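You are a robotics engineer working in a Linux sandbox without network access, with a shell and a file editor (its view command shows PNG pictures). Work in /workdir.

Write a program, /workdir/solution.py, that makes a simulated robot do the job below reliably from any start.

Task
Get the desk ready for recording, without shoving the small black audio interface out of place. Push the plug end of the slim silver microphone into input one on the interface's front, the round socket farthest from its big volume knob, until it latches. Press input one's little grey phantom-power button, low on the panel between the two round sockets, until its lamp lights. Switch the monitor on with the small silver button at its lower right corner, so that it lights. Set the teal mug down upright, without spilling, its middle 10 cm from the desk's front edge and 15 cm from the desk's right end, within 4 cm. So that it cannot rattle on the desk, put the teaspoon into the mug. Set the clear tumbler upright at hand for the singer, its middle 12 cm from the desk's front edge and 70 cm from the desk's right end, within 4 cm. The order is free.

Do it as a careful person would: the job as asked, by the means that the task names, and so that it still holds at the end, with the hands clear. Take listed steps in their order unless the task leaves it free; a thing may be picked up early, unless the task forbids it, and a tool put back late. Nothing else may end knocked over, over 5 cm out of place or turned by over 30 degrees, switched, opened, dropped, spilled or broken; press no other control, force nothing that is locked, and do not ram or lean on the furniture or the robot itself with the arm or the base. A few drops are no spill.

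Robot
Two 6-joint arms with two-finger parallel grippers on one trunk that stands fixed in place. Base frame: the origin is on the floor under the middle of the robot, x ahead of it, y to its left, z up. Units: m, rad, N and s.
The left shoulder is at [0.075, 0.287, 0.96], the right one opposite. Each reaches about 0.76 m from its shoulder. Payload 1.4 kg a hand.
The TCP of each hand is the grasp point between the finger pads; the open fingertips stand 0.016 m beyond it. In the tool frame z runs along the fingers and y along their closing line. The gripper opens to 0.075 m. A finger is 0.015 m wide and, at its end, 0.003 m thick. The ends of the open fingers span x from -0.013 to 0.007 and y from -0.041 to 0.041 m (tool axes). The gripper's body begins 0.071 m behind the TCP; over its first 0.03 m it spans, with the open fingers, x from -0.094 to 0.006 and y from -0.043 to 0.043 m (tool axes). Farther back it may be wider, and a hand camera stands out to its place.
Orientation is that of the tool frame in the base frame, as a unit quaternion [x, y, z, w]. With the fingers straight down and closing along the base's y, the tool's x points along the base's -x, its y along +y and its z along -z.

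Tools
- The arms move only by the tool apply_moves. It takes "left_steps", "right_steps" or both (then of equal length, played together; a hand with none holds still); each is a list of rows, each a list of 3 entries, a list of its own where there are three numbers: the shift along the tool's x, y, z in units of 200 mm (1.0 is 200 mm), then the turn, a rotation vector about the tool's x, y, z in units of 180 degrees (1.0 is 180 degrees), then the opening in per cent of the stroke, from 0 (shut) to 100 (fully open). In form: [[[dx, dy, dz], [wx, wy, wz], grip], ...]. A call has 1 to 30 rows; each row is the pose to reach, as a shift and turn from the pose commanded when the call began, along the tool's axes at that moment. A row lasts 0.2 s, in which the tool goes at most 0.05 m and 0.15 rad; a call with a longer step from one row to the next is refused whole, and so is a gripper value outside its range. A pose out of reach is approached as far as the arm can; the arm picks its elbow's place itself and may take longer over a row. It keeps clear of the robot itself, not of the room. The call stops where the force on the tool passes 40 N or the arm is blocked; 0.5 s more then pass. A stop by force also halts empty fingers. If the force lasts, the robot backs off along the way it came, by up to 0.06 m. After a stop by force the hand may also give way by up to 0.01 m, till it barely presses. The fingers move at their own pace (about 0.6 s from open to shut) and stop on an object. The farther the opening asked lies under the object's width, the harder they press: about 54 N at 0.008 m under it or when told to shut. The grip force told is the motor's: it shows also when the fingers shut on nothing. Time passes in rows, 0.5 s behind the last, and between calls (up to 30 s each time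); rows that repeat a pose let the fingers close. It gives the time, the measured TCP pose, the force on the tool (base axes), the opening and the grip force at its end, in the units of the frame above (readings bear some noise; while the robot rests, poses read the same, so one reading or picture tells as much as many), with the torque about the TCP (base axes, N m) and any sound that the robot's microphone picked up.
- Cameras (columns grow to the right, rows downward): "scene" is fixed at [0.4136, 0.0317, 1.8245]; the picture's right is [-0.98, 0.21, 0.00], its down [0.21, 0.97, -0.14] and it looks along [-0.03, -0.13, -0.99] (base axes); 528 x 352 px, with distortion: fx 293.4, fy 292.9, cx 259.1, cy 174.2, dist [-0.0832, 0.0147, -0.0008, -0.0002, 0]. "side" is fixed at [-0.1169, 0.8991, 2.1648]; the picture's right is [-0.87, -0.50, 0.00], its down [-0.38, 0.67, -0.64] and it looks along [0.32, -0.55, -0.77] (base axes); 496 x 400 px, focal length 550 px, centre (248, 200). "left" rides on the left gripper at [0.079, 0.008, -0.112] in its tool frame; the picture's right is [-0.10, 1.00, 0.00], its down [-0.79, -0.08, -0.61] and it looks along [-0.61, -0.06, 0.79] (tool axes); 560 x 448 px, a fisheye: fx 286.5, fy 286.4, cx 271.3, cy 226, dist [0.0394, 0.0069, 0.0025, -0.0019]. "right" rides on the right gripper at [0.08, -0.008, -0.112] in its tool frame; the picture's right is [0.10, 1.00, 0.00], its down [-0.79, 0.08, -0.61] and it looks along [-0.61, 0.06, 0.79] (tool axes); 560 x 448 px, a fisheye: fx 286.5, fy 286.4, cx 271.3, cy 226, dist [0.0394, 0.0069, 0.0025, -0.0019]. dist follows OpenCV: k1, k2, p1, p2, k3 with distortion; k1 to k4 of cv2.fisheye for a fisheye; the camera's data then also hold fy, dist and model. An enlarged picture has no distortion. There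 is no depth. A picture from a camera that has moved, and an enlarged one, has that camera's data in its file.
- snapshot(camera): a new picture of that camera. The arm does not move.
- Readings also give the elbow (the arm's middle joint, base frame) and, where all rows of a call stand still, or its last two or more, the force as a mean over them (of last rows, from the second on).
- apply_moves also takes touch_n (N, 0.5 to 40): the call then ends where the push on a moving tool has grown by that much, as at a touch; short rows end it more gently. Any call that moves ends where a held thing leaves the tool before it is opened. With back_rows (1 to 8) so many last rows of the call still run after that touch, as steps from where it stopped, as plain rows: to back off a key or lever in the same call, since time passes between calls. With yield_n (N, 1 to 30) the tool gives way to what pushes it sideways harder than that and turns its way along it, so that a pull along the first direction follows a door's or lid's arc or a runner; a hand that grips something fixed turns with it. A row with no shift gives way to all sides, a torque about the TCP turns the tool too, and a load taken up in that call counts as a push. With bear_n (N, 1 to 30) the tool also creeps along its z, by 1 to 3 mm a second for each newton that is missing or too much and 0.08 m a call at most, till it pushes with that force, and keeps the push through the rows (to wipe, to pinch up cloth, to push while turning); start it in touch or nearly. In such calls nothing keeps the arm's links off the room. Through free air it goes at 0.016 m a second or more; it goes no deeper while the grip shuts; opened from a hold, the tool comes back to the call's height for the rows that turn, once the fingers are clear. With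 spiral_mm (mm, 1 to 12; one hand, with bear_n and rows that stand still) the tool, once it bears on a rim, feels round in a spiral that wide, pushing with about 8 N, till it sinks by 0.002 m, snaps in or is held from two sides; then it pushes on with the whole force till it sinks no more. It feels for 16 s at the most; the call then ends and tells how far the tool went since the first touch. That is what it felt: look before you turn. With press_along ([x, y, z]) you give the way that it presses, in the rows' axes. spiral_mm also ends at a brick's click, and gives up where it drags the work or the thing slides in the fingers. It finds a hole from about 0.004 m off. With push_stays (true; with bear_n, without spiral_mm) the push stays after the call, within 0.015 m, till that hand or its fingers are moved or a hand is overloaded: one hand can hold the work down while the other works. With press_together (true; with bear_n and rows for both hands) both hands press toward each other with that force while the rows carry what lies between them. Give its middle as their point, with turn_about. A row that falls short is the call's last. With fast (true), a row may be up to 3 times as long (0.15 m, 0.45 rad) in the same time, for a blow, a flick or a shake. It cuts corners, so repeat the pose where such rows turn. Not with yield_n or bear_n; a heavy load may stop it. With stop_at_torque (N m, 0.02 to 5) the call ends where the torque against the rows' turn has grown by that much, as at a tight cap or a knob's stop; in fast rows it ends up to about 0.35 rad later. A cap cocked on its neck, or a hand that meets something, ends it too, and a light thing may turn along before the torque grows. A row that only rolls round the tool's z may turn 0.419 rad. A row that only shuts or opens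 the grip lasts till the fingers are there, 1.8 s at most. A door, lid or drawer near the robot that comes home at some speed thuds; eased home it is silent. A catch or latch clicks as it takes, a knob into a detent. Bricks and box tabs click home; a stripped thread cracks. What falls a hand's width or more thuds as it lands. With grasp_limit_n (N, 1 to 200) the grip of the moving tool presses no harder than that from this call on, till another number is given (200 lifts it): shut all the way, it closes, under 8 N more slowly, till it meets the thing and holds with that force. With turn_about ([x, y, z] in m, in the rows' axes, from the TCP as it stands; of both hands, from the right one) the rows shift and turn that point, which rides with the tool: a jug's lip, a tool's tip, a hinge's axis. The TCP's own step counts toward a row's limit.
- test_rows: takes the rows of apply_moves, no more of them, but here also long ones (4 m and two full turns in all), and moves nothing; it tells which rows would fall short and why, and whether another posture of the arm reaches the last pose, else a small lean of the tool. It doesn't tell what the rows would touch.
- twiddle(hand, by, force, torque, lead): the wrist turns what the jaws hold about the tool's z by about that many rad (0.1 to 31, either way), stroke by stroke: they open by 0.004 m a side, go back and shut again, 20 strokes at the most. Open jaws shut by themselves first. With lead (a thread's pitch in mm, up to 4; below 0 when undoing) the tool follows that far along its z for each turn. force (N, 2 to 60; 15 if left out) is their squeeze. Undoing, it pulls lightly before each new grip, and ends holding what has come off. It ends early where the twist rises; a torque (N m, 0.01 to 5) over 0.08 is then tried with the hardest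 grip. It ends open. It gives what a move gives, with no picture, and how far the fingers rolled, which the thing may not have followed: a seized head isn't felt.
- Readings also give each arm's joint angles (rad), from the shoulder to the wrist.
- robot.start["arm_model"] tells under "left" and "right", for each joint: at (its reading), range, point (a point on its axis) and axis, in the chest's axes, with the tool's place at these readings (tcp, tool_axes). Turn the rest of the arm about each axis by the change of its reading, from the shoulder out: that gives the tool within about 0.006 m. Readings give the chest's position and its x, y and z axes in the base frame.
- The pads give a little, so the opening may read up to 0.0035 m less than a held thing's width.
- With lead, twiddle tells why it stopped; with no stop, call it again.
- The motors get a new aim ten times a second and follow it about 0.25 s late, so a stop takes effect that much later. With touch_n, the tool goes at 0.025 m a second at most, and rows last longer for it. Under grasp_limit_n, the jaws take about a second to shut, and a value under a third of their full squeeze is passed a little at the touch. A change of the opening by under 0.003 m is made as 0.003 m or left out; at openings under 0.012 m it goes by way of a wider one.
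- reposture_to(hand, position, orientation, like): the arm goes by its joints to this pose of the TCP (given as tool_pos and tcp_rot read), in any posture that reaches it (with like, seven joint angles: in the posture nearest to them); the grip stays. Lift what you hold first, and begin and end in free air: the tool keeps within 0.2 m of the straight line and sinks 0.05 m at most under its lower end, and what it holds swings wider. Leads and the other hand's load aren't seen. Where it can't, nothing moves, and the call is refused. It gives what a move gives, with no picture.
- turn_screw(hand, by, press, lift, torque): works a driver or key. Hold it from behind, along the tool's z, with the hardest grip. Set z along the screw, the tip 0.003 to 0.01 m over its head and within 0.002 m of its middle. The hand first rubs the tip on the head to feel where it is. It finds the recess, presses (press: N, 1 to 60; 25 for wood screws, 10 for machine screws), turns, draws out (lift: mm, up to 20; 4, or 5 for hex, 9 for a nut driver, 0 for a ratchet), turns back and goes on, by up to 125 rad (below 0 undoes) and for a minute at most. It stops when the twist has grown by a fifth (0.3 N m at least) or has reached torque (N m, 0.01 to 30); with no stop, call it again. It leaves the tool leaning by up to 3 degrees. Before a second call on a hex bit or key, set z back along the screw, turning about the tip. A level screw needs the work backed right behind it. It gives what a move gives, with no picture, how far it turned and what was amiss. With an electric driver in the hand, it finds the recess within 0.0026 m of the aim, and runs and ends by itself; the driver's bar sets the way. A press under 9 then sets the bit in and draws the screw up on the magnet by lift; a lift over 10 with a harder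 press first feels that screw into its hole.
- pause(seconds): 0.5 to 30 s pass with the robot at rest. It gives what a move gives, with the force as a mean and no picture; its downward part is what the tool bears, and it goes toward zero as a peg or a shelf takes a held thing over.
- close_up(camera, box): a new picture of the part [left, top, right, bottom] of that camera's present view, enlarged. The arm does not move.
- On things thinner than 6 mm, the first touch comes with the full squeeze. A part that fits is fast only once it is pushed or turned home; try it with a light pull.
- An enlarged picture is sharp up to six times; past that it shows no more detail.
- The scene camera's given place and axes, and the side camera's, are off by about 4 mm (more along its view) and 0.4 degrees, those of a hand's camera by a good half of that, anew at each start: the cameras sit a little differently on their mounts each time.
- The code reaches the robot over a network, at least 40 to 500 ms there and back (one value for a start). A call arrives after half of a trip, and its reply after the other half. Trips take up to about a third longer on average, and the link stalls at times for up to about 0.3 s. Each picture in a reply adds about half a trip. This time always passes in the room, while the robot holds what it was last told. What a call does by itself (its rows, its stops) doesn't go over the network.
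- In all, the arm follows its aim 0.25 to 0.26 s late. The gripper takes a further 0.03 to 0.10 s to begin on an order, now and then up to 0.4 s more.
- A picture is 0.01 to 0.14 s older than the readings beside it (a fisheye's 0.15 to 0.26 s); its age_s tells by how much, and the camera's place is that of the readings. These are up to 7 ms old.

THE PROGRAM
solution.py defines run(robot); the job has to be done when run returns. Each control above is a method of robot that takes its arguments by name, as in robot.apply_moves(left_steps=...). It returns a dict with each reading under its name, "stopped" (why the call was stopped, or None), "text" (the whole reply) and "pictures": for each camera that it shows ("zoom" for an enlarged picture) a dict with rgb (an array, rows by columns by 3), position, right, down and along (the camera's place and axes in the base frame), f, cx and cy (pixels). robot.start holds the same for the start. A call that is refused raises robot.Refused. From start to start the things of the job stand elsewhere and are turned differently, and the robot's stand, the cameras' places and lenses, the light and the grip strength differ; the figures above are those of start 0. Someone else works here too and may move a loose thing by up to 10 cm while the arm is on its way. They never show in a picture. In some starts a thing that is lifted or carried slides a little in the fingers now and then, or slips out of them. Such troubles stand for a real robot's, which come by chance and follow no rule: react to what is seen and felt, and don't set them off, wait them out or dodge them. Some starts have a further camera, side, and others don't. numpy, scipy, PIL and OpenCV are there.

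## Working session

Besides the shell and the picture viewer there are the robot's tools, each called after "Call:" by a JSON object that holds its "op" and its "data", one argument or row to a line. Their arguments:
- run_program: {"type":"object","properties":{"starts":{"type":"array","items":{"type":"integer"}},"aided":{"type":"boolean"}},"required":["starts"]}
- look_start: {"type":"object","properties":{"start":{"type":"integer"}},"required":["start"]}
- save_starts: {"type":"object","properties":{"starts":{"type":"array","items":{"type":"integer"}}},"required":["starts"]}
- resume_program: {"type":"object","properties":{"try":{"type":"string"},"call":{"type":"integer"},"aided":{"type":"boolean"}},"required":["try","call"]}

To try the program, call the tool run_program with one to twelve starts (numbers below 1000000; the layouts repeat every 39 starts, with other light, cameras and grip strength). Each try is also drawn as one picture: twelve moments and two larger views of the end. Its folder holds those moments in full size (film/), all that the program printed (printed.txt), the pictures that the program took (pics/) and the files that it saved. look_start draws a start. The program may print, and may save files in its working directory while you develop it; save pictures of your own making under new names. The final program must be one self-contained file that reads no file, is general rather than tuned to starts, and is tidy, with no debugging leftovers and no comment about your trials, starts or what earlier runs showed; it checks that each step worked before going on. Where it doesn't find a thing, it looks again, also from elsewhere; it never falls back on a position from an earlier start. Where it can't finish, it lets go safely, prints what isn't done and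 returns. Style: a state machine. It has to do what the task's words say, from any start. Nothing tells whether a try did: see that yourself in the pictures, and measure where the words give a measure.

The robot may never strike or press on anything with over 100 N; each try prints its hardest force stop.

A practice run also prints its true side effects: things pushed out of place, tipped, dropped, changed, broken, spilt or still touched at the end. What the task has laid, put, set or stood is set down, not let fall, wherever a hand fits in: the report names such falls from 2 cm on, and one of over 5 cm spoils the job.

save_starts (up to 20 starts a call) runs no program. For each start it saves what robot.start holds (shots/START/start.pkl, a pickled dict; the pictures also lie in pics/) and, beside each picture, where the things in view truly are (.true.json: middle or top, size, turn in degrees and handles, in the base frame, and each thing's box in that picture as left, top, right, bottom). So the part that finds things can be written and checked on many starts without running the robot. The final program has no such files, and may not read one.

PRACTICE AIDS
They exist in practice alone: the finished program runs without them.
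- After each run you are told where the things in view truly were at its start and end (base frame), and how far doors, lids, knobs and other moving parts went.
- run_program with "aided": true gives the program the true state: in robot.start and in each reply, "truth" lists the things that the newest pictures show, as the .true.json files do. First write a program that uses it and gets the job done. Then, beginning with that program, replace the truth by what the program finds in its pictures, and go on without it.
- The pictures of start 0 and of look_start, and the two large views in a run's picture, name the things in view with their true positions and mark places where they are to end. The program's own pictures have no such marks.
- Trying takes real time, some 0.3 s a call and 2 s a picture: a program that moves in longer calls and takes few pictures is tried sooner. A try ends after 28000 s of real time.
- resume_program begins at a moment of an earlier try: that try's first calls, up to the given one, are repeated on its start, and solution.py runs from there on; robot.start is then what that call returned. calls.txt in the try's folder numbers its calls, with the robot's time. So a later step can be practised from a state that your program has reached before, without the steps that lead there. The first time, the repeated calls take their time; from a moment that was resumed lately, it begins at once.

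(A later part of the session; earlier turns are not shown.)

```bash
cd /workdir && cat src/30_faces.py src/32_fingers.py src/34_outlines.py
```

```text
# ---------------------------------------------------------------- flat faces with controls
# A face's axes: x to the right, y up, z out of it. Its marks are given in millimetres.

GRAIN = 5.0                                       # pixels a millimetre in a mark's stamp


def lattice(half_width, half_height, grain):
    """Millimetre coordinates of a patch's pixels, top row first."""
    x, y = (np.arange(-round(h * grain), round(h * grain) + 1) / grain for h in (half_width, half_height))
    return np.meshgrid(x, -y)


def flattened(picture, plane, half_width, half_height, grain, layer=None):
    """What the picture shows on a plane's x-y axes, and where it shows anything."""
    x, y = lattice(half_width, half_height, grain)
    pixels = picture.pixel(plane(np.stack([x, y, 0 * x], -1) / 1000))
    return picture.sample(pixels, layer), picture.holds(pixels)


def best_match(image, stamp):
    """Score of a stamp's best place in an image, and that place (right, up) from the middle."""
    scores = cv2.matchTemplate(image, stamp, cv2.TM_CCOEFF_NORMED)
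    _, score, _, (col, row) = cv2.minMaxLoc(scores)
    if not (0 < row < scores.shape[0] - 1 and 0 < col < scores.shape[1] - 1):
        return 0.0, np.zeros(2)
    across, down = scores[row, col - 1:col + 2], scores[row - 1:row + 2, col]
    fine = [0.5 * (s[0] - s[2]) / min(s[0] - 2 * s[1] + s[2], -1e-6) for s in (across, down)]
    return score, (np.array([col, row]) + fine - (np.array(scores.shape[::-1]) - 1) / 2) * [1, -1]


def lettering(text, width, height):
    ink = cv2.putText(np.zeros((90, 500), np.uint8), text, (10, 60), cv2.FONT_HERSHEY_SIMPLEX, 1.5, 255, 7)
    left, top, w, h = cv2.boundingRect(ink)
    x, y = lattice(width / 2 + 1, height / 2 + 1, GRAIN)
    cols, rows = left + (w - 1) * (0.5 + x / width), top + (h - 1) * (0.5 - y / height)
    soft = cv2.GaussianBlur(ink.astype(np.float32) / 255, (0, 0), 3.0)
    return cv2.remap(soft, cols.astype(np.float32), rows.astype(np.float32), cv2.INTER_LINEAR)


def drawn(half_width, half_height, shade, grain=GRAIN):
    """A stamp from a function of x and y."""
    shape = lattice(half_width, half_height, grain)[0].shape
    x, y = ((np.arange(3 * n) - (3 * n - 1) / 2) / (3 * grain) for n in shape[::-1])
    fine = cv2.GaussianBlur(shade(*np.meshgrid(x, -y)).astype(np.float32), (0, 0), 3.0)
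    return cv2.resize(fine, shape[::-1], interpolation=cv2.INTER_AREA)


def block(x, y, width, height):
    return (np.abs(x) < width / 2) & (np.abs(y) < height / 2)


class Face:
    """Finds a flat face by its marks. Subclasses give name, marks, enough (of them), middle, sketch and ink."""

    SKETCH_GRAIN = 1.5

    def roughly(self, picture, guess, reach, scales):
        """Slide, spin and scale the face's sketch over the picture; the likeliest poses, best first."""
        grain, middle = self.SKETCH_GRAIN, np.array(self.middle) / 1000
        half = np.array(self.sketch.shape[::-1]) / 2 / grain + reach
        flat, seen = flattened(picture, guess.shifted(guess.R @ middle), *half, grain)
        ink = cv2.GaussianBlur(self.ink(flat).astype(np.float32) * seen, (0, 0), 1.2)
        centre, trials = (np.array(ink.shape[::-1]) - 1) / 2, []
        for spin in range(-9, 10, 3):
            for scale in scales:
                warp = cv2.getRotationMatrix2D(tuple(centre), -spin, 1 / scale)
                score, place = best_match(cv2.warpAffine(ink, warp, ink.shape[::-1]), self.sketch)
                trials.append((score, np.radians(spin), scale, *place))
        for _, spin, scale, right, up in sorted(trials, reverse=True)[:6]:
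            R = guess.R @ turn(EZ * spin)
            apparent = guess(middle) + R @ [right, up, 0] * scale / grain / 1000
            yield Pose(picture.pose.p + (apparent - picture.pose.p) / scale - R @ middle, R)

    def sightings(self, picture, pose, reach):
        """The marks that the picture shows near where they should be, with their pixels."""
        grey = np.sqrt(picture.rgb.min(2).astype(np.float32))
        found = {}
        for name, (place, stamp) in self.marks.items():
            plane = Pose(pose(np.array(place) / 1000), pose.R)
            half = (np.array(stamp.shape[::-1]) - 1) / 2 / GRAIN + reach
            patch, seen = flattened(picture, plane, *half, GRAIN, grey)
            score, offset = best_match(patch, stamp)
            if score > 0.62 and seen.mean() > 0.9 and patch.std() > 0.4:
                found[name] = picture.pixel(plane(np.r_[offset / GRAIN / 1000, 0]))
        return found

    def exactly(self, picture, pose, axes, play):
        """Refine a pose that is good to a few millimetres; None if the marks do not bear it out."""
        for reach in (4.0, 2.0, 1.2):
            found = self.sightings(picture, pose, reach)
            if len(found) < self.enough:
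                return None
            places = np.array([self.marks[name][0] for name in found]) / 1000
            pixels = np.array(list(found.values()))
            per_mm = picture.focal[0] / np.linalg.norm(pose.p - picture.pose.p) / 1000

            def misses(change):
                moved = pose.nudged(change)
                off = (picture.pixel(moved(places)) - pixels) / max(0.1 * per_mm, 0.3)
                return np.r_[off.ravel(), turn_of(moved.R @ axes.T) / play]

            change = least_squares(misses, np.zeros(6), x_scale=[1e-3] * 3 + [0.02] * 3, loss="soft_l1").x
            good = np.linalg.norm(misses(change)[:-3].reshape(-1, 2), axis=1) < 4
            pose = pose.nudged(change)
        return pose if good.sum() >= self.enough and np.ptp(places[good, 0]) > 0.03 else None

    def find(self, picture, guess, reach=25, spread=0.15, play=0.05):
        """The face's pose; the guess may be off by reach (mm), spread (of its distance) and play (rad)."""
        scales = np.exp(np.linspace(-spread, spread, 2 * int(np.ceil(spread / 0.07)) + 1))
        for rough in self.roughly(picture, guess, reach, scales):
            pose = self.exactly(picture, rough, guess.R, play)
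            if pose is not None:
                return pose
        raise Setback(f"{self.name} is not in sight")


class Panel(Face):
    """The interface's front. The origin is the middle of socket one."""

    name = "the interface's panel"
    middle, enough = (40, 0, 0), 4
    button = np.array([0.0210, -0.0093, 0.0024])
    rim = np.array([0.0, 0.0, 0.0011])

    def __init__(self):
        self.marks = {"maker": ((83.78, -13.73, 0), lettering("Ampelvo", 18.0, 4.0)),
                      "mix": ((82.83, -4.28, 0), lettering("MIX", 6.6, 2.6))}
        for number, a in ((1, 0.0), (2, 43.0)):
            self.marks.update({
                f"mic {number}": ((a - 7.44, -16.32, 0), lettering("MIC", 7.1, 2.7)),
                f"line {number}": ((a + 4.86, -16.35, 0), lettering(f"LINE {number}", 11.2, 2.7)),
                f"volts {number}": ((a + 19.72, -16.39, 0), lettering("48V", 6.7, 2.7)),
                f"gain {number}": ((a + 19.83, 17.03, 0), lettering("GAIN", 8.0, 2.6)),
                f"button {number}": ((a + 21.04, -9.33, 2.4), drawn(5.5, 4, lambda x, y: block(x, y, 8, 5))),
                f"tab {number}": ((a + 0.08, 16.28, 5.7), drawn(6, 5, lambda x, y: block(x, y, 8.6, 7))),
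                f"socket {number}": ((a, 3.0, 1.1), drawn(10, 7, lambda x, y: np.hypot(x, y + 3) > 8.8))})
        self.sketch = drawn(60, 21, self.print_at, self.SKETCH_GRAIN)

    def print_at(self, x, y):
        flat = [(place, np.array(stamp.shape[::-1]) / GRAIN - 2.5) for place, stamp in self.marks.values()
                if place[2] == 0 or place[2] == 1000 * self.button[2]]
        return sum(block(x + self.middle[0] - place[0], y - place[1], *size) for place, size in flat)

    @staticmethod
    def ink(flat):
        return cv2.morphologyEx(flat.min(2), cv2.MORPH_TOPHAT, np.ones((11, 11), np.uint8))


class Bezel(Face):
    """The right end of the monitor's pale lower rim. The origin is the foot of its button."""

    name = "the monitor's button"
    middle, enough = (5, 0, 0), 3
    button = np.array([0.0, 0.0, 0.0028])
    lamp = np.array([-0.0233, -0.0008, 0.0])

    def __init__(self):
        self.marks = {"button": ((0, 0, 1.7), drawn(7.5, 5, lambda x, y: ~block(x, y, 10.4, 6.8))),
                      "lamp": ((-23.3, -0.8, 0), drawn(3.5, 3.5, lambda x, y: np.hypot(x, y) > 1.5)),
                      "upper corner": ((41.76, 5.9, 0), drawn(2, 2, lambda x, y: (x < 0) & (y < 0))),
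                      "lower corner": ((41.76, -6.1, 0), drawn(2, 2, lambda x, y: (x < 0) & (y > 0)))}
        self.sketch = drawn(44, 12, self.shade_at, self.SKETCH_GRAIN)

    def shade_at(self, x, y):
        x = x + self.middle[0]
        return ((x < 42) & (np.abs(y) < 6)) - 0.8 * block(x, y, 11, 7) - 0.8 * (np.hypot(x + 23, y + 1) < 1.5)

    @staticmethod
    def ink(flat):
        return flat.min(2)


PANEL, BEZEL = Panel(), Bezel()


# ---------------------------------------------------------------- fingers

FINGER = np.array([[x, y, z] for z, xs, ys in ((16, (-5, 4.5), (0.4, 3.3)), (-9, (-28, 5.2), (0.4, 7.6)))
                   for x in xs for y in ys]) / 1000          # the end of one finger, from its inner face


def facing(picture, point, across):
    """A plane through a point that faces the camera."""
    z = unit(picture.pose.p - point)
    x = unit(across - z * (z @ across))
    return Pose(point, np.c_[x, np.cross(z, x), z])


def camera_offset(picture, tool, width):
    """How far the hand's camera sits from its stated place (tool axes), by where the fingertips show."""
    grain, places, rays = 4.0, [], []
    rgb = picture.rgb.astype(np.float32)
    layers = [np.sqrt(rgb.sum(2)), (rgb[..., 0] - rgb[..., 2]) / (rgb.sum(2) + 30)]
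    for side in (-1, 1):
        corners = tool((FINGER + [0, width / 2, 0]) * [1, side, 1])
        plane = facing(picture, tool([0.005, side * (width / 2 + 0.0014), 0.013]), tool.R[:, 1])
        shadow = plane.inverse()(picture.on_plane(picture.pixel(corners), plane.p, plane.R[:, 2]))
        hull = cv2.convexHull((shadow[:, :2] * 1000).astype(np.float32), clockwise=False)[:, 0]
        edges = list(zip(hull, np.roll(hull, -1, 0) - hull))
        stamp = drawn(7, 5, lambda x, y: ~np.all([d[0] * (y - a[1]) > d[1] * (x - a[0]) for a, d in edges], 0), grain)
        score, offset = max((best_match(flattened(picture, plane, 15, 13, grain, layer)[0], stamp)
                             for layer in layers), key=lambda match: match[0])
        if score < 0.88:
            return None
        places.append(plane.p)
        rays.append(picture.ray(picture.pixel(plane(np.r_[offset / grain / 1000, 0]))))
    across = [np.eye(3) - np.outer(ray, ray) for ray in rays]
    camera = np.linalg.solve(sum(across), sum(m @ p for m, p in zip(across, places)))
    offset = (camera - picture.pose.p) @ tool.R
    return offset if np.linalg.norm(offset) < 0.012 else None


# ---------------------------------------------------------------- things known by their outlines
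# An edge is (points, way across it, what changes that way), in the thing's own axes.

ANY = np.zeros(3)
BRIGHTER, WARMER, PALER = np.eye(3)


def tints(rgb):
    """Brightness, orange as against grey, and white as against any colour."""
    rgb = rgb.astype(np.float32)
    total = rgb.sum(-1) + 45
    return np.stack([np.log(total), 4 * (rgb[..., 0] - rgb[..., 2]) / total, np.log(rgb.min(-1) + 15)], -1)


def trace(picture, guess, edges_of, play, reaches):
    """Pull a thing's edges onto those in the picture.

    play holds how far the guess may be off along and about the thing's own axes; reaches (m) how far
    edges are sought in each round. Gives the pose and the share of the edges that lie on the picture's.
    """
    layers = cv2.GaussianBlur(tints(picture.rgb), (0, 0), 0.7)
    pose, share, play = guess, 0.0, np.asarray(play, float)
    for reach in reaches:
        edges = edges_of(pose.inverse()(picture.pose.p))
        points = np.vstack([line for line, _, _ in edges])
        along = np.vstack([unit(np.gradient(line, axis=0)) for line, _, _ in edges])
        across = np.vstack([np.broadcast_to(way, line.shape) for line, way, _ in edges])
        sense = np.vstack([np.broadcast_to(change, line.shape) for line, _, change in edges])
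        pixels = picture.pixel(pose(points))
        tangent = unit(picture.pixel(pose(points + 1e-4 * along)) - pixels)
        normal = tangent[:, ::-1] * [1, -1]
        normal *= np.sign(np.sum(normal * (picture.pixel(pose(points + 1e-4 * across)) - pixels), 1))[:, None]
        per_m = picture.focal[0] / np.median(np.linalg.norm(pose(points) - picture.pose.p, axis=1))
        span = max(int(reach * per_m), 3)
        steps = np.arange(-span - 1, span + 2)
        line = pixels[:, None] + normal[:, None] * steps[:, None]
        profile = sum(picture.sample(line + side * tangent[:, None], layers) for side in (-3, -1.5, 0, 1.5, 3)) / 5
        slope = profile[:, 2:] - profile[:, :-2]
        strength = np.where(sense.any(1)[:, None], np.einsum("nsc,nc->ns", slope, sense), np.linalg.norm(slope, axis=2))
        best = np.argmax(strength * (1 - 0.4 * (steps[1:-1] / span) ** 2), 1).clip(1, 2 * span - 1)
        before, peak, after = (strength[np.arange(len(best)), best + k] for k in (-1, 0, 1))
        offset = best - span + np.clip(0.5 * (before - after) / np.minimum(before - 2 * peak + after, -1e-6), -1, 1)
        seen = picture.holds(pixels, 2)
        use = seen & (peak > 0.04)
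        if use.sum() < 12:
            return guess, 0.0
        found, blur = pixels + normal * offset[:, None], max(0.5, span / 6)

        def placed(change):
            return guess @ Pose(change[:3], turn(change[3:]))

        def misses(scaled):
            off = np.sum((picture.pixel(placed(scaled * play)(points[use])) - found[use]) * normal[use], 1)
            return np.r_[np.sign(off) * np.sqrt(np.log1p((off / blur) ** 2)) / 2, scaled]

        now = guess.inverse() @ pose
        pose = placed(least_squares(misses, np.r_[now.p, turn_of(now.R)] / play, max_nfev=15).x * play)
        off = np.abs(np.sum((picture.pixel(pose(points)) - found) * normal, 1))
        share = np.sum(use & (off < max(1.2, 0.0006 * per_m))) / max(seen.sum(), 0.6 * len(seen))
    return pose, share


def arc(radius, first, last, count):
    """Points of a circle about the z axis, and their outward directions."""
    angles = np.linspace(first, last, count)
    out = np.stack([np.cos(angles), np.sin(angles), 0 * angles], 1)
    return out * radius, out


def flanks(eye, heights, radii):
    """The two lines where a body of revolution about z turns away from the eye."""
    distance = np.hypot(eye[0], eye[1])
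    slope = np.gradient(radii, heights)
    half = np.arccos(np.clip((radii + slope * (eye[2] - heights)) / distance, -1, 1))
    for side in (-1, 1):
        angles = bearing(eye) + side * half
        out = np.stack([np.cos(angles), np.sin(angles), 0 * angles], 1)
        yield out * radii[:, None] + np.outer(heights, EZ), out
```

```bash
cd /workdir && cat src/36_things.py dev/env.py dev/p1.py dev/e17.py dev/f4.py tools/tags.py
```

```text
def greyness(flat):
    """1 where a patch is as colourless as steel, 0 where it is as warm as its wood."""
    warmth = tints(flat)[..., 1]
    return np.clip((0.85 - warmth / max(np.percentile(warmth, 70), 0.3)) / 0.4, 0, 1)


def tealness(rgb):
    red, green, blue = np.moveaxis(rgb.astype(np.float32), -1, 0)
    return np.clip(4 * (np.minimum(np.minimum(green, 1.1 * blue), 2 * green - blue) - red) / (green + red + 20), 0, 1)


def level_pose(x, y, height, yaw=0.0):
    return Pose([x, y, DESK_HEIGHT + height], turn(EZ * yaw))


class Thing:
    """A thing that rests on the desk, found by its plan and then by its edges.

    Subclasses give name, level (of the origin over the desk), radius (mm), yaws, cue, plan and edges.
    """

    grain, least_match, least_share, least_held_share = 0.7, 0.3, 0.55, 0.0

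    def kernel(self, yaw):
        """Weights that add up to 1 on the plan and to -1 on a band around it."""
        def turned(x, y):
            return self.plan(x * np.cos(yaw) + y * np.sin(yaw), y * np.cos(yaw) - x * np.sin(yaw))
        inside = drawn(self.radius + 10, self.radius + 10, turned, self.grain)
        band = np.clip(3 * cv2.GaussianBlur(inside, (0, 0), 3.5 * self.grain), 0, 1) * (inside < 0.15)
        return inside / inside.sum() - band / band.sum()

    def roughly(self, picture, area, rises):
        """The likeliest poses within an area (a pose and half sizes), best first."""
        middle, half = area
        margin, trials = self.radius + 10, []
        for rise in rises:
            plane = Pose([*middle.p[:2], DESK_HEIGHT + self.level + rise], middle.R)
            flat, seen = flattened(picture, plane, *(1000 * np.array(half) + margin), self.grain)
            cue = (np.atleast_3d(self.cue(flat)) * seen[..., None]).astype(np.float32)
            for yaw in self.yaws:
                scores = cv2.matchTemplate(cue, self.kernel(yaw), cv2.TM_CCORR)
                _, score, _, place = cv2.minMaxLoc(scores)
                offset = (place - (np.array(scores.shape[::-1]) - 1) / 2) * [1, -1] / self.grain / 1000
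                trials.append((score, plane @ Pose([*offset, 0], turn(EZ * yaw))))
        return [pose for score, pose in sorted(trials, key=lambda trial: -trial[0])[:3] if score > self.least_match]

    def exactly(self, picture, guess, slack):
        """The pose and its share of edges; slack is 0 for a camera whose place is well known, else 1."""
        play = [0.01, 0.01, 0.0005 + 0.01 * slack, 0.005 + 0.04 * slack, 0.005 + 0.04 * slack, 0.1]
        return trace(picture, guess, self.edges, play, [0.006, 0.003, 0.0015, 0.001])

    def find(self, pictures, area, slack=0):
        fits = [(*self.exactly(picture, guess, slack), picture) for picture in pictures
                for guess in self.roughly(picture, area, (-0.014, 0.0, 0.014) if slack else (0.0,))]
        pose, share, picture = max(fits, key=lambda fit: fit[1], default=(None, 0.0, None))
        if share < self.least_share:
            raise Setback(f"{self.name} is not in sight")
        return self.finished(picture, pose)

    def finished(self, picture, pose):
        return pose

    def held(self, picture, guess):
        """The pose and its share of edges, when a hand holds it about as guessed."""
        return trace(picture, guess, self.edges, [0.005, 0.003, 0.005, 0.1, 0.1, 0.05], [0.007, 0.004, 0.002, 0.001])

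    def outline(self, lengths, widths, heights, change):
        """Both long sides of a thing that lies along x."""
        return [(np.c_[lengths, side * widths, heights], side * EY, change) for side in (-1, 1)]


class Mug(Thing):
    """The origin is the middle of the rim; x points to the handle."""

    name, level, radius, yaws = "the mug", 0.095, 40, (0.0,)
    least_match, least_share = 0.5, 0.45
    wall, depth, weight, pinch = 0.037, 0.088, 5.0, 0.018
    posts = np.array([[0, 0, 0, 0.040], [0.058, 0, -0.008, 0.018]])

    @staticmethod
    def cue(flat):
        """Which way edges run, whichever side of them is the brighter, wherever teal is near."""
        layers = cv2.GaussianBlur(tints(flat), (0, 0), 0.7)
        right, up = np.gradient(layers, axis=1), -np.gradient(layers, axis=0)
        ways = np.stack([(right ** 2 - up ** 2).sum(2), 2 * (right * up).sum(2)], -1)
        teal = cv2.dilate(cv2.blur(tealness(flat), (7, 7)), np.ones((101, 101), np.uint8))
        return ways * (np.clip(teal / 0.25, 0, 1) / ((right ** 2 + up ** 2).sum(2) + 0.003))[..., None]

    def kernel(self, yaw):
        ring = drawn(50, 50, lambda x, y: np.abs(np.hypot(x, y) - 38) < 1.5, self.grain)
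        angle = 2 * np.arctan2(*lattice(50, 50, self.grain)[::-1])
        return (np.stack([np.cos(angle), np.sin(angle)], -1) * (ring / ring.sum())[..., None]).astype(np.float32)

    def edges(self, eye):
        heights = np.linspace(-0.085, -0.008, 20)
        lining, out = arc(0.0377, 0, 2 * np.pi, 90)
        return [(lining, -out, PALER)] + [(*flank, WARMER) for flank in flanks(eye, heights, 0.039 + 0.016 * heights)]

    def finished(self, picture, pose):
        """Turn the pose to the handle: the side that sticks out teal, or else one that the body hides."""
        loop = np.array([[r, 0, z] for r, z in ((50, -15), (60, -19), (68, -30), (70, -45), (66, -60), (55, -72))])
        yaws = np.radians(np.arange(0, 360, 4))
        pixels = picture.pixel(pose(np.array([loop @ turn(EZ * yaw).T for yaw in yaws]) / 1000))
        ring = arc(0.041, 0, 2 * np.pi, 40)[0]
        body = np.zeros(picture.rgb.shape[:2], np.float32)
        hull = cv2.convexHull(picture.pixel(pose(np.r_[ring, ring - self.level * EZ])).clip(-5e3, 5e3).astype(np.int32))
        cv2.fillConvexPoly(body, hull, 1.0)
        hidden = (picture.sample(pixels, body) > 0.5) | ~picture.holds(pixels)
        scores = np.where(hidden, 0.2, np.minimum(tealness(picture.sample(pixels)), 0.5)).mean(1)
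        scores = sum(np.roll(scores, k) for k in (-2, -1, 0, 1, 2))
        return pose @ Pose(np.zeros(3), turn(EZ * yaws[np.argmax(scores)]))


class Tumbler(Thing):
    """The origin is the middle of the rim, which shows as a dark ring."""

    name, level, radius, yaws = "the tumbler", 0.092, 40, (0.0,)
    wall, weight, pinch = 0.0375, 2.5, 0.024
    posts = np.array([[0, 0, 0, 0.040]])

    @staticmethod
    def cue(flat):
        return np.clip(cv2.morphologyEx(tints(flat)[..., 0], cv2.MORPH_BLACKHAT, np.ones((7, 7), np.uint8)) / 0.3, 0, 1)

    @staticmethod
    def plan(x, y):
        return np.abs(np.hypot(x, y) - 38) < 1.6

    def edges(self, eye):
        ring, out = arc(1.0, 0, 2 * np.pi, 60)
        return [(ring * 0.0393, out, BRIGHTER), (ring * 0.0365, -out, BRIGHTER)]


class Spoon(Thing):
    """The origin is its middle, 7 mm over the desk; x points to the bowl."""

    name, level, radius, yaws = "the teaspoon", 0.007, 72, np.radians(np.arange(0, 360, 4))
    LENGTHS = (-70, -68, -64, -55, -45, -30, 0, 15, 22, 26, 32, 40, 47, 55, 62, 67, 70)
    WIDTHS = (1, 3.6, 4.5, 4.6, 4.4, 4, 2.8, 2.2, 2.2, 7.5, 11.8, 14, 14.3, 13.2, 10.5, 6.5, 1)
    HEIGHTS = (-5, -5, -5.5, -5.8, -4.7, -2.5, 3.2, 5.5, 5, 4.5, 4, 3.5, 3, 2.5, 2, 1.7, 1.5)
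    posts = np.array([[x, 0, 0.007, 0.006 if x < 0.03 else 0.014] for x in np.linspace(-0.065, 0.057, 11)])
    cue = staticmethod(greyness)

    def plan(self, x, y):
        return np.abs(y) < np.interp(x, self.LENGTHS, self.WIDTHS, left=0, right=0)

    def spine(self, lengths):
        """Points of its middle line at so many metres from the origin."""
        lengths = np.asarray(lengths, float)
        return np.stack([lengths, 0 * lengths, np.interp(1000 * lengths, self.LENGTHS, self.HEIGHTS) / 1000], -1)

    def edges(self, eye, first=-0.069):
        edges = []
        for lengths in (np.arange(first, 0.02, 0.003), np.arange(0.025, 0.0695, 0.0015)):
            widths = np.interp(1000 * lengths, self.LENGTHS, self.WIDTHS) / 1000
            edges += self.outline(lengths, widths, self.spine(lengths)[:, 2], WARMER)
        return edges


class Microphone(Thing):
    """The origin is the middle of its axis; x points to the plug's end and z to the latch slot."""

    name, level, radius, yaws = "the microphone", 0.010, 82, np.radians(np.arange(0, 360, 4))
    END = Pose([0.08, 0, 0], np.c_[EZ, EY, -EX])          # the plug's end: x to the slot, z along the body
    posts = np.array([[x, 0, 0.011, 0.011] for x in np.linspace(-0.07, 0.07, 9)])
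    cue = staticmethod(greyness)

    @staticmethod
    def plan(x, y):
        return np.abs(y) < np.interp(x, (-80, -38, -8, 67, 68, 80), (7, 6.6, 10, 10, 8, 8), left=0, right=0)

    def edges(self, eye):
        edges, eye = [], self.END.inverse()(eye)
        for first, last in ((0.014, 0.031), (0.046, 0.086), (0.090, 0.116), (0.120, 0.145)):
            heights = np.arange(first, last, 0.002)
            radii = np.interp(heights, [0.088, 0.118], [0.010, 0.0066])
            edges += [(line, out, ANY) for line, out in flanks(eye, heights, radii)]
        ring = arc(0.010, bearing(eye) - 1.0, bearing(eye) + 1.0, 16)[0]
        edges += [(ring + 0.032 * EZ, -EZ, BRIGHTER), (ring + 0.044 * EZ, EZ, BRIGHTER)]
        for side in (-1, 1):
            long, short = np.linspace(0.018, 0.024, 8), np.linspace(-0.002, 0.002, 5)
            edges.append((np.outer(long, EZ) + [0.01, side * 0.003, 0], side * EY, BRIGHTER))
            edges.append((np.outer(short, EY) + [0.01, 0, 0.021 + side * 0.005], side * EZ, BRIGHTER))
        return [(self.END(line), way @ self.END.R.T, change) for line, way, change in edges]

    def marked(self, picture, pose):
        """How much darker the black band and the slot show than the steel around them."""
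        near = bearing(self.END.inverse()(pose.inverse()(picture.pose.p)))
        ring = arc(0.010, near - 0.5, near + 0.5, 7)[0]
        heights = np.array([0.0335, 0.038, 0.0425, 0.0275, 0.0305, 0.0455, 0.050, 0.054])
        shades = tints(picture.sample(picture.pixel((pose @ self.END)(ring + heights[:, None, None] * EZ))))[..., 0]
        return float(shades[3:].mean() - shades[:3].mean())

    def traced(self, picture, guess, play, reaches):
        """Trace it from where along its axis, and which way round, the black band fits best."""
        starts = [guess @ Pose([x, 0, 0], np.eye(3)) for x in np.arange(-2, 2.01, 0.1) * play[0]]
        return trace(picture, max(starts, key=lambda start: self.marked(picture, start)), self.edges, play, reaches)

    def exactly(self, picture, guess, slack):
        play = [0.01, 0.01, 0.0005 + 0.01 * slack, 0.2, 0.005 + 0.04 * slack, 0.1]
        pose, share = self.traced(picture, guess, play, [0.004, 0.002, 0.001, 0.001])
        return pose, share * (self.marked(picture, pose) > 0.35)


class Interface(Thing):
    """The origin is the middle of its black lid; x points away from the robot."""

    name, level, radius, yaws = "the interface", 0.050, 130, np.radians(np.arange(-45, 46, 1.5))
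    grain, least_match = 0.4, 0.6
    SOCKET = Pose([-0.0645, 0.0895, -0.0215], np.c_[-EY, EZ, -EX])
    posts = np.array([[x, y, 0.018, 0.033] for x in (-0.048, 0, 0.038) for y in np.linspace(-0.082, 0.082, 6)])

    @staticmethod
    def cue(flat):
        return greyness(flat) * np.clip(2 - 5 * flat.mean(2) / np.percentile(flat.mean(2), 70) / 2, 0, 1)

    @staticmethod
    def plan(x, y):
        return block(x, y, 135, 215)

    def exactly(self, picture, guess, slack):
        return guess, 1.0 if np.all(picture.holds(picture.pixel(guess(arc(0.12, 0, 6, 12)[0])))) else 0.6


MUG, TUMBLER, SPOON, MIC, INTERFACE = Mug(), Tumbler(), Spoon(), Microphone(), Interface()


def mosaic(pictures, plane, half_width, half_height, grain):
    """Log colours that the pictures show on a plane; NaN where none shows it."""
    whole = np.full((*lattice(half_width, half_height, grain)[0].shape, 3), np.nan, np.float32)
    for picture in pictures:
        flat, seen = flattened(picture, plane, half_width, half_height, grain)
        whole[seen] = np.log(flat[seen] + 5.0)
    return whole


def strongest_step(profile, inner, outer):
    """Where a profile rises most, comparing so many values after and before; and by how much."""
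    rises = np.convolve(np.nan_to_num(profile), np.r_[np.ones(inner) / inner, -np.ones(outer) / outer], "valid")
    known = np.convolve(np.isnan(profile), np.ones(inner + outer), "valid") == 0
    return np.argmax(rises * known) + outer - 0.5, np.max(rises * known)


def desk_corner(pictures, inside):
    """The desk's front right corner, with x into the desk; inside is a point of its bare front part."""
    grain, half_width, half_height, bevel = 0.5, 620, 330, 0.017
    trials = []
    for yaw in np.radians(np.arange(-10, 10.1, 1.0)):
        plane = level_pose(*inside[:2], 0.0, yaw) @ Pose(np.zeros(3), np.c_[EY, -EX, EZ])
        red, green, blue = np.moveaxis(mosaic(pictures, plane, half_width, half_height, grain), -1, 0)
        hues = np.stack([3 * (green - 0.6 * red - 0.4 * blue), 0.5 * (red - blue)], -1)
        row, col = np.array(red.shape) // 2
        wood = np.nanmedian(hues[row - 20:row + 20, col - 120:col + 120], (0, 1))
        likeness = np.nan_to_num(np.exp(-np.sum(((hues - wood) / [0.12, 0.09]) ** 2, -1)))
        front, sharpness = strongest_step(likeness[:row + 10, col - 150:col + 200].mean(1), 5, 5)
        trials.append((sharpness, yaw, front, plane, hues[..., 0]))
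    sharpness, yaw, front, plane, olive = max(trials, key=lambda trial: trial[0])
    strip = olive[int(front) + 5:int(front) + 105, :col - 50]
    profile = np.where(np.isnan(strip).mean(0) < 0.5, np.median(np.nan_to_num(strip, nan=-1), 0), np.nan)
    end, contrast = strongest_step(profile, 8, 8)
    if sharpness < 0.25 or contrast < 0.08:
        raise Setback("the desk's edges are not in sight")
    return Pose(plane([(end - col) / grain / 1000, (row - front) / grain / 1000 + bevel, 0]), turn(EZ * yaw))
import pickle,glob,json,sys,time
for _f in sorted(glob.glob('/workdir/src/*.py')): exec(compile(open(_f).read(),_f,'exec'))
np.set_printoptions(precision=4, suppress=True, linewidth=200); D=np.radians
def log(run): return pickle.load(open(f'/workdir/runs/{run}/log.pkl','rb'))
def pic(r): return Picture(list(r['pictures'].values())[0])
def tagged(run,tag): return [pic(r) for n,k,r in log(run) if r.get('tag')==tag]
def truth(r): return {t['name']:t for t in r.get('truth',[])}
def flat(p,pose,a0,a1,b0,b1,s):
    A,B=np.meshgrid(np.arange(a0,a1,1/s),np.arange(b1,b0,-1/s))
    im=p.sample(p.pixel(pose(np.stack([A,B,0*A],-1)/1e3))).copy()
    return im
def ticks(im,a0,a1,b0,b1,s,step=10):
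    im=im.copy()
    for A in range(int(np.ceil(a0/step)*step),int(a1),step): x=int((A-a0)*s); cv2.putText(im,str(A),(x+1,10),0,0.35,(255,255,0)); cv2.line(im,(x,0),(x,14),(255,255,0))
    for B in range(int(np.ceil(b0/step)*step),int(b1),step): y=int((b1-B)*s); cv2.putText(im,str(B),(0,y),0,0.35,(255,255,0)); cv2.line(im,(0,y),(14,y),(255,255,0))
    return im
def show(rows,name='a'):
    rows=[np.hstack([cv2.copyMakeBorder(i,0,max(j.shape[0] for j in r)-i.shape[0],0,0,0) for i in r]) if isinstance(r,list) else r for r in rows]
    W=max(r.shape[1] for r in rows); cv2.imwrite(f'/workdir/view/{name}.png',np.vstack([cv2.copyMakeBorder(r,0,0,0,W-r.shape[1],0) for r in rows])[:,:,::-1])
def grid(ims,cols,name='a'): show([ims[i:i+cols] for i in range(0,len(ims),cols)],name)
def true_panel(T):
    g=T['audio interface']; a=heading(np.radians(g['yaw'])); R=turn(a*np.radians(g['tilt']-90))@np.c_[a,EZ,np.cross(a,EZ)]
    return Pose(np.array(g['centre'])-R@[0.0895,0.0005,-0.0645],R)
def true_bezel(T):
    o=np.array(T['desk front']['top'])-[0.385,0.25,0.728]
    return Pose(o+[0.722,0.135,0.868],turn(-EZ*0.195)@np.c_[-EY,EZ,-EX])
def overlay(p,pose,edges_of,im=None,k=1):
    im=(p.rgb.copy() if k==1 else cv2.resize(p.rgb,None,fx=k,fy=k,interpolation=cv2.INTER_CUBIC)) if im is None else im
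    for line,_,_ in edges_of(pose.inverse()(p.pose.p)):
        for q in p.pixel(pose(line)):
            if np.all(np.abs(q)<5000): cv2.circle(im,tuple(np.round(((q+0.5)*k-0.5)).astype(int)),1,(0,255,0),-1)
    return im
def tool_of(r,side): return Pose(r[side+'_tool_pos'],Rotation.from_quat(r[side+'_tcp_rot']).as_matrix())
def withtool(run,side):
    last=None
    for i,(n,k,r) in enumerate(log(run)):
        if 'left_tool_pos' in r: last=r
        if n in('snapshot','close_up') and k['camera']==side: yield i,r.get('tag'),pic(r),tool_of(last,side),last[side+'_gripper_width']
def true_mic(T):
    return Pose(np.array(T['condenser microphone']['centre'])+[0.08,0,0],np.c_[EZ,EY,-EX])
def layout(s):
    T={}
    for f in sorted(glob.glob(f'/workdir/shots/{s%39}/pics/*.true.json')):
        for t in json.load(open(f))['things']: T.setdefault(t['name'],t)
    return T
S=[3,5,6,10,14,17,24,26,27,30,33,36]
def ortho(ps,z,g):
    P=Pose([0.42,0,z],np.c_[-EY,EX,EZ]); out=None
    for p in ps:
        f,seen=flattened(p,P,560,290,g)
        out=f*seen[...,None] if out is None else np.where(seen[...,None],f,out)
    return out
def true_pose(T,th):
    if th is MUG:
        t=T['mug']; h=heading(D(t['yaw'])); return Pose(np.r_[(np.array(t['centre'])-0.019*h)[:2],0.823],turn(EZ*D(t['yaw'])))
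    if th is TUMBLER: return Pose(np.r_[T['tumbler']['centre'][:2],0.82],np.eye(3))
    if th is SPOON: return Pose(T['teaspoon']['centre'],turn(EZ*D(T['teaspoon']['yaw'])))
    if th is MIC: return Pose(T['condenser microphone']['centre'],np.eye(3))
    t=T['audio interface']; return Pose(t['centre'],turn(EZ*D(t['yaw']+90)))
exec(open('dev/env.py').read())
def setup(s):
    st=pickle.load(open(f'shots/{s}/start.pkl','rb'))
    class Rb: start=st
    rig=Rig(Rb); T=layout(s); desk=Desk(); X,Y,_=T['desk front']['top']; desk.corner=level_pose(X-0.13,Y-0.67,0)
    for th in (MUG,TUMBLER,SPOON,MIC,INTERFACE): desk.places[th]=upright(true_pose(T,th),th)
    return rig,desk
def tilt(tool): return (round(np.degrees(np.arcsin(-tool.R[2,0]))),round(np.degrees(np.arcsin(tool.R[2,1]))))
if __name__=='__main__':
  for s in range(39):
    rig,desk=setup(s); t=time.time(); g=dipping_grip(desk,rig.right,desk.places[SPOON])
    if g: o=f"dip {tilt(g)}"
    else:
        p=plan_turning(rig,desk); o="NONE" if p is None else f"turn {p[0].side[0]} {tilt(p[1])} d{flat_distance(p[2].p,desk.places[SPOON].p):.2f} a{np.degrees(p[2].gap(desk.places[SPOON])[1]):.0f} low{low_way(desk,p[0],SPOON,p[1].inverse(),desk.places[SPOON],p[2]) is not None:d}"
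    m=desk.places[MUG]; desk.places[SPOON]=dipped(m,rig.right.outward(m.p))
    pm=plan_vessel(desk,rig.right,MUG,desk.goal(MUG)); del desk.places[MIC]
    pt=plan_vessel(desk,rig.left,TUMBLER,desk.goal(TUMBLER))
    print(s,o,'| mug',pm and (tilt(pm[0]),pm[1]),'| tum',pt and (tilt(pt[0]),pt[1]),round(time.time()-t,1))
def main(robot):
    rig=Rig(robot); L,R=rig.left,rig.right
    def tag(t): robot.log[-1][2]['tag']=t
    resync(rig)
    for a in (L,R): swing(a,Pose([0.0,a.sign*0.62,1.0],tool_turn(a.sign*D(120),0))); calibrate(rig,a); tag('cal')
    rig.snapshot('scene'); tag('scene')
    for y in (-0.34,0.0,0.34):
        rig.close_up('scene',[[x,y+d,z] for x in (0.17,0.70) for d in (-0.23,0.23) for z in (0.728,0.82)]); tag('tile')
exec(open('dev/env.py').read())
ims=[]
for run,s in (('007_start0',0),('007_start11',11)):
    T=layout(s)
    for th,tags in ((MUG,('scene_mug','mug')),(TUMBLER,('scene_tum','tum')),(SPOON,('scene_spoon','spoon')),(MIC,('scene_mic','mic_top'))):
        for sl,tag in enumerate(tags):
            p=tagged(run,tag)[0]; Q=true_pose(T,th); t=time.time()
            try: P=th.find([p],(level_pose(*Q.p[:2],0),(0.04,0.04)),sl)
            except Setback as e: print(s,tag,e); continue
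            print(s,tag,((P.p-Q.p)*1e3).round(1),np.degrees(turn_of(P.R@Q.R.T)).round(0),round(th.exactly(p,P,sl)[1],2),round(time.time()-t,1))
            if th is MUG: c=p.pixel(P.p).astype(int); ims.append(cv2.copyMakeBorder(overlay(p,P,th.edges),200,200,200,200,0)[c[1]+40:c[1]+360,c[0]+40:c[0]+360])
grid(ims,4)
import sys,pickle,cv2,numpy as np
# tags.py cols size runs(comma) tags...
cols,size=int(sys.argv[1]),int(sys.argv[2]); ims=[]
for run in sys.argv[3].split(','):
    for i,(n,k,r) in enumerate(pickle.load(open(f'/workdir/runs/{run}/log.pkl','rb'))):
        if r.get('pictures') and (r.get('tag') in sys.argv[4:] or str(i) in sys.argv[4:]):
            im=list(r['pictures'].values())[0]['rgb'][:,:,::-1]; s=size/max(im.shape[:2]); im=cv2.resize(im,None,fx=s,fy=s,interpolation=cv2.INTER_AREA if s<1 else cv2.INTER_CUBIC)
            cv2.putText(im,f"{run} #{i} {r.get('tag','')}",(3,12),0,0.4,(0,255,255),1); ims.append(im)
H=max(i.shape[0] for i in ims);W=max(i.shape[1] for i in ims)
while len(ims)%cols: ims.append(np.zeros((H,W,3),np.uint8))
ims=[cv2.copyMakeBorder(i,0,H-i.shape[0],0,W-i.shape[1],0) for i in ims]
cv2.imwrite('/workdir/view/a.png',np.vstack([np.hstack(ims[i:i+cols]) for i in range(0,len(ims),cols)]))
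```

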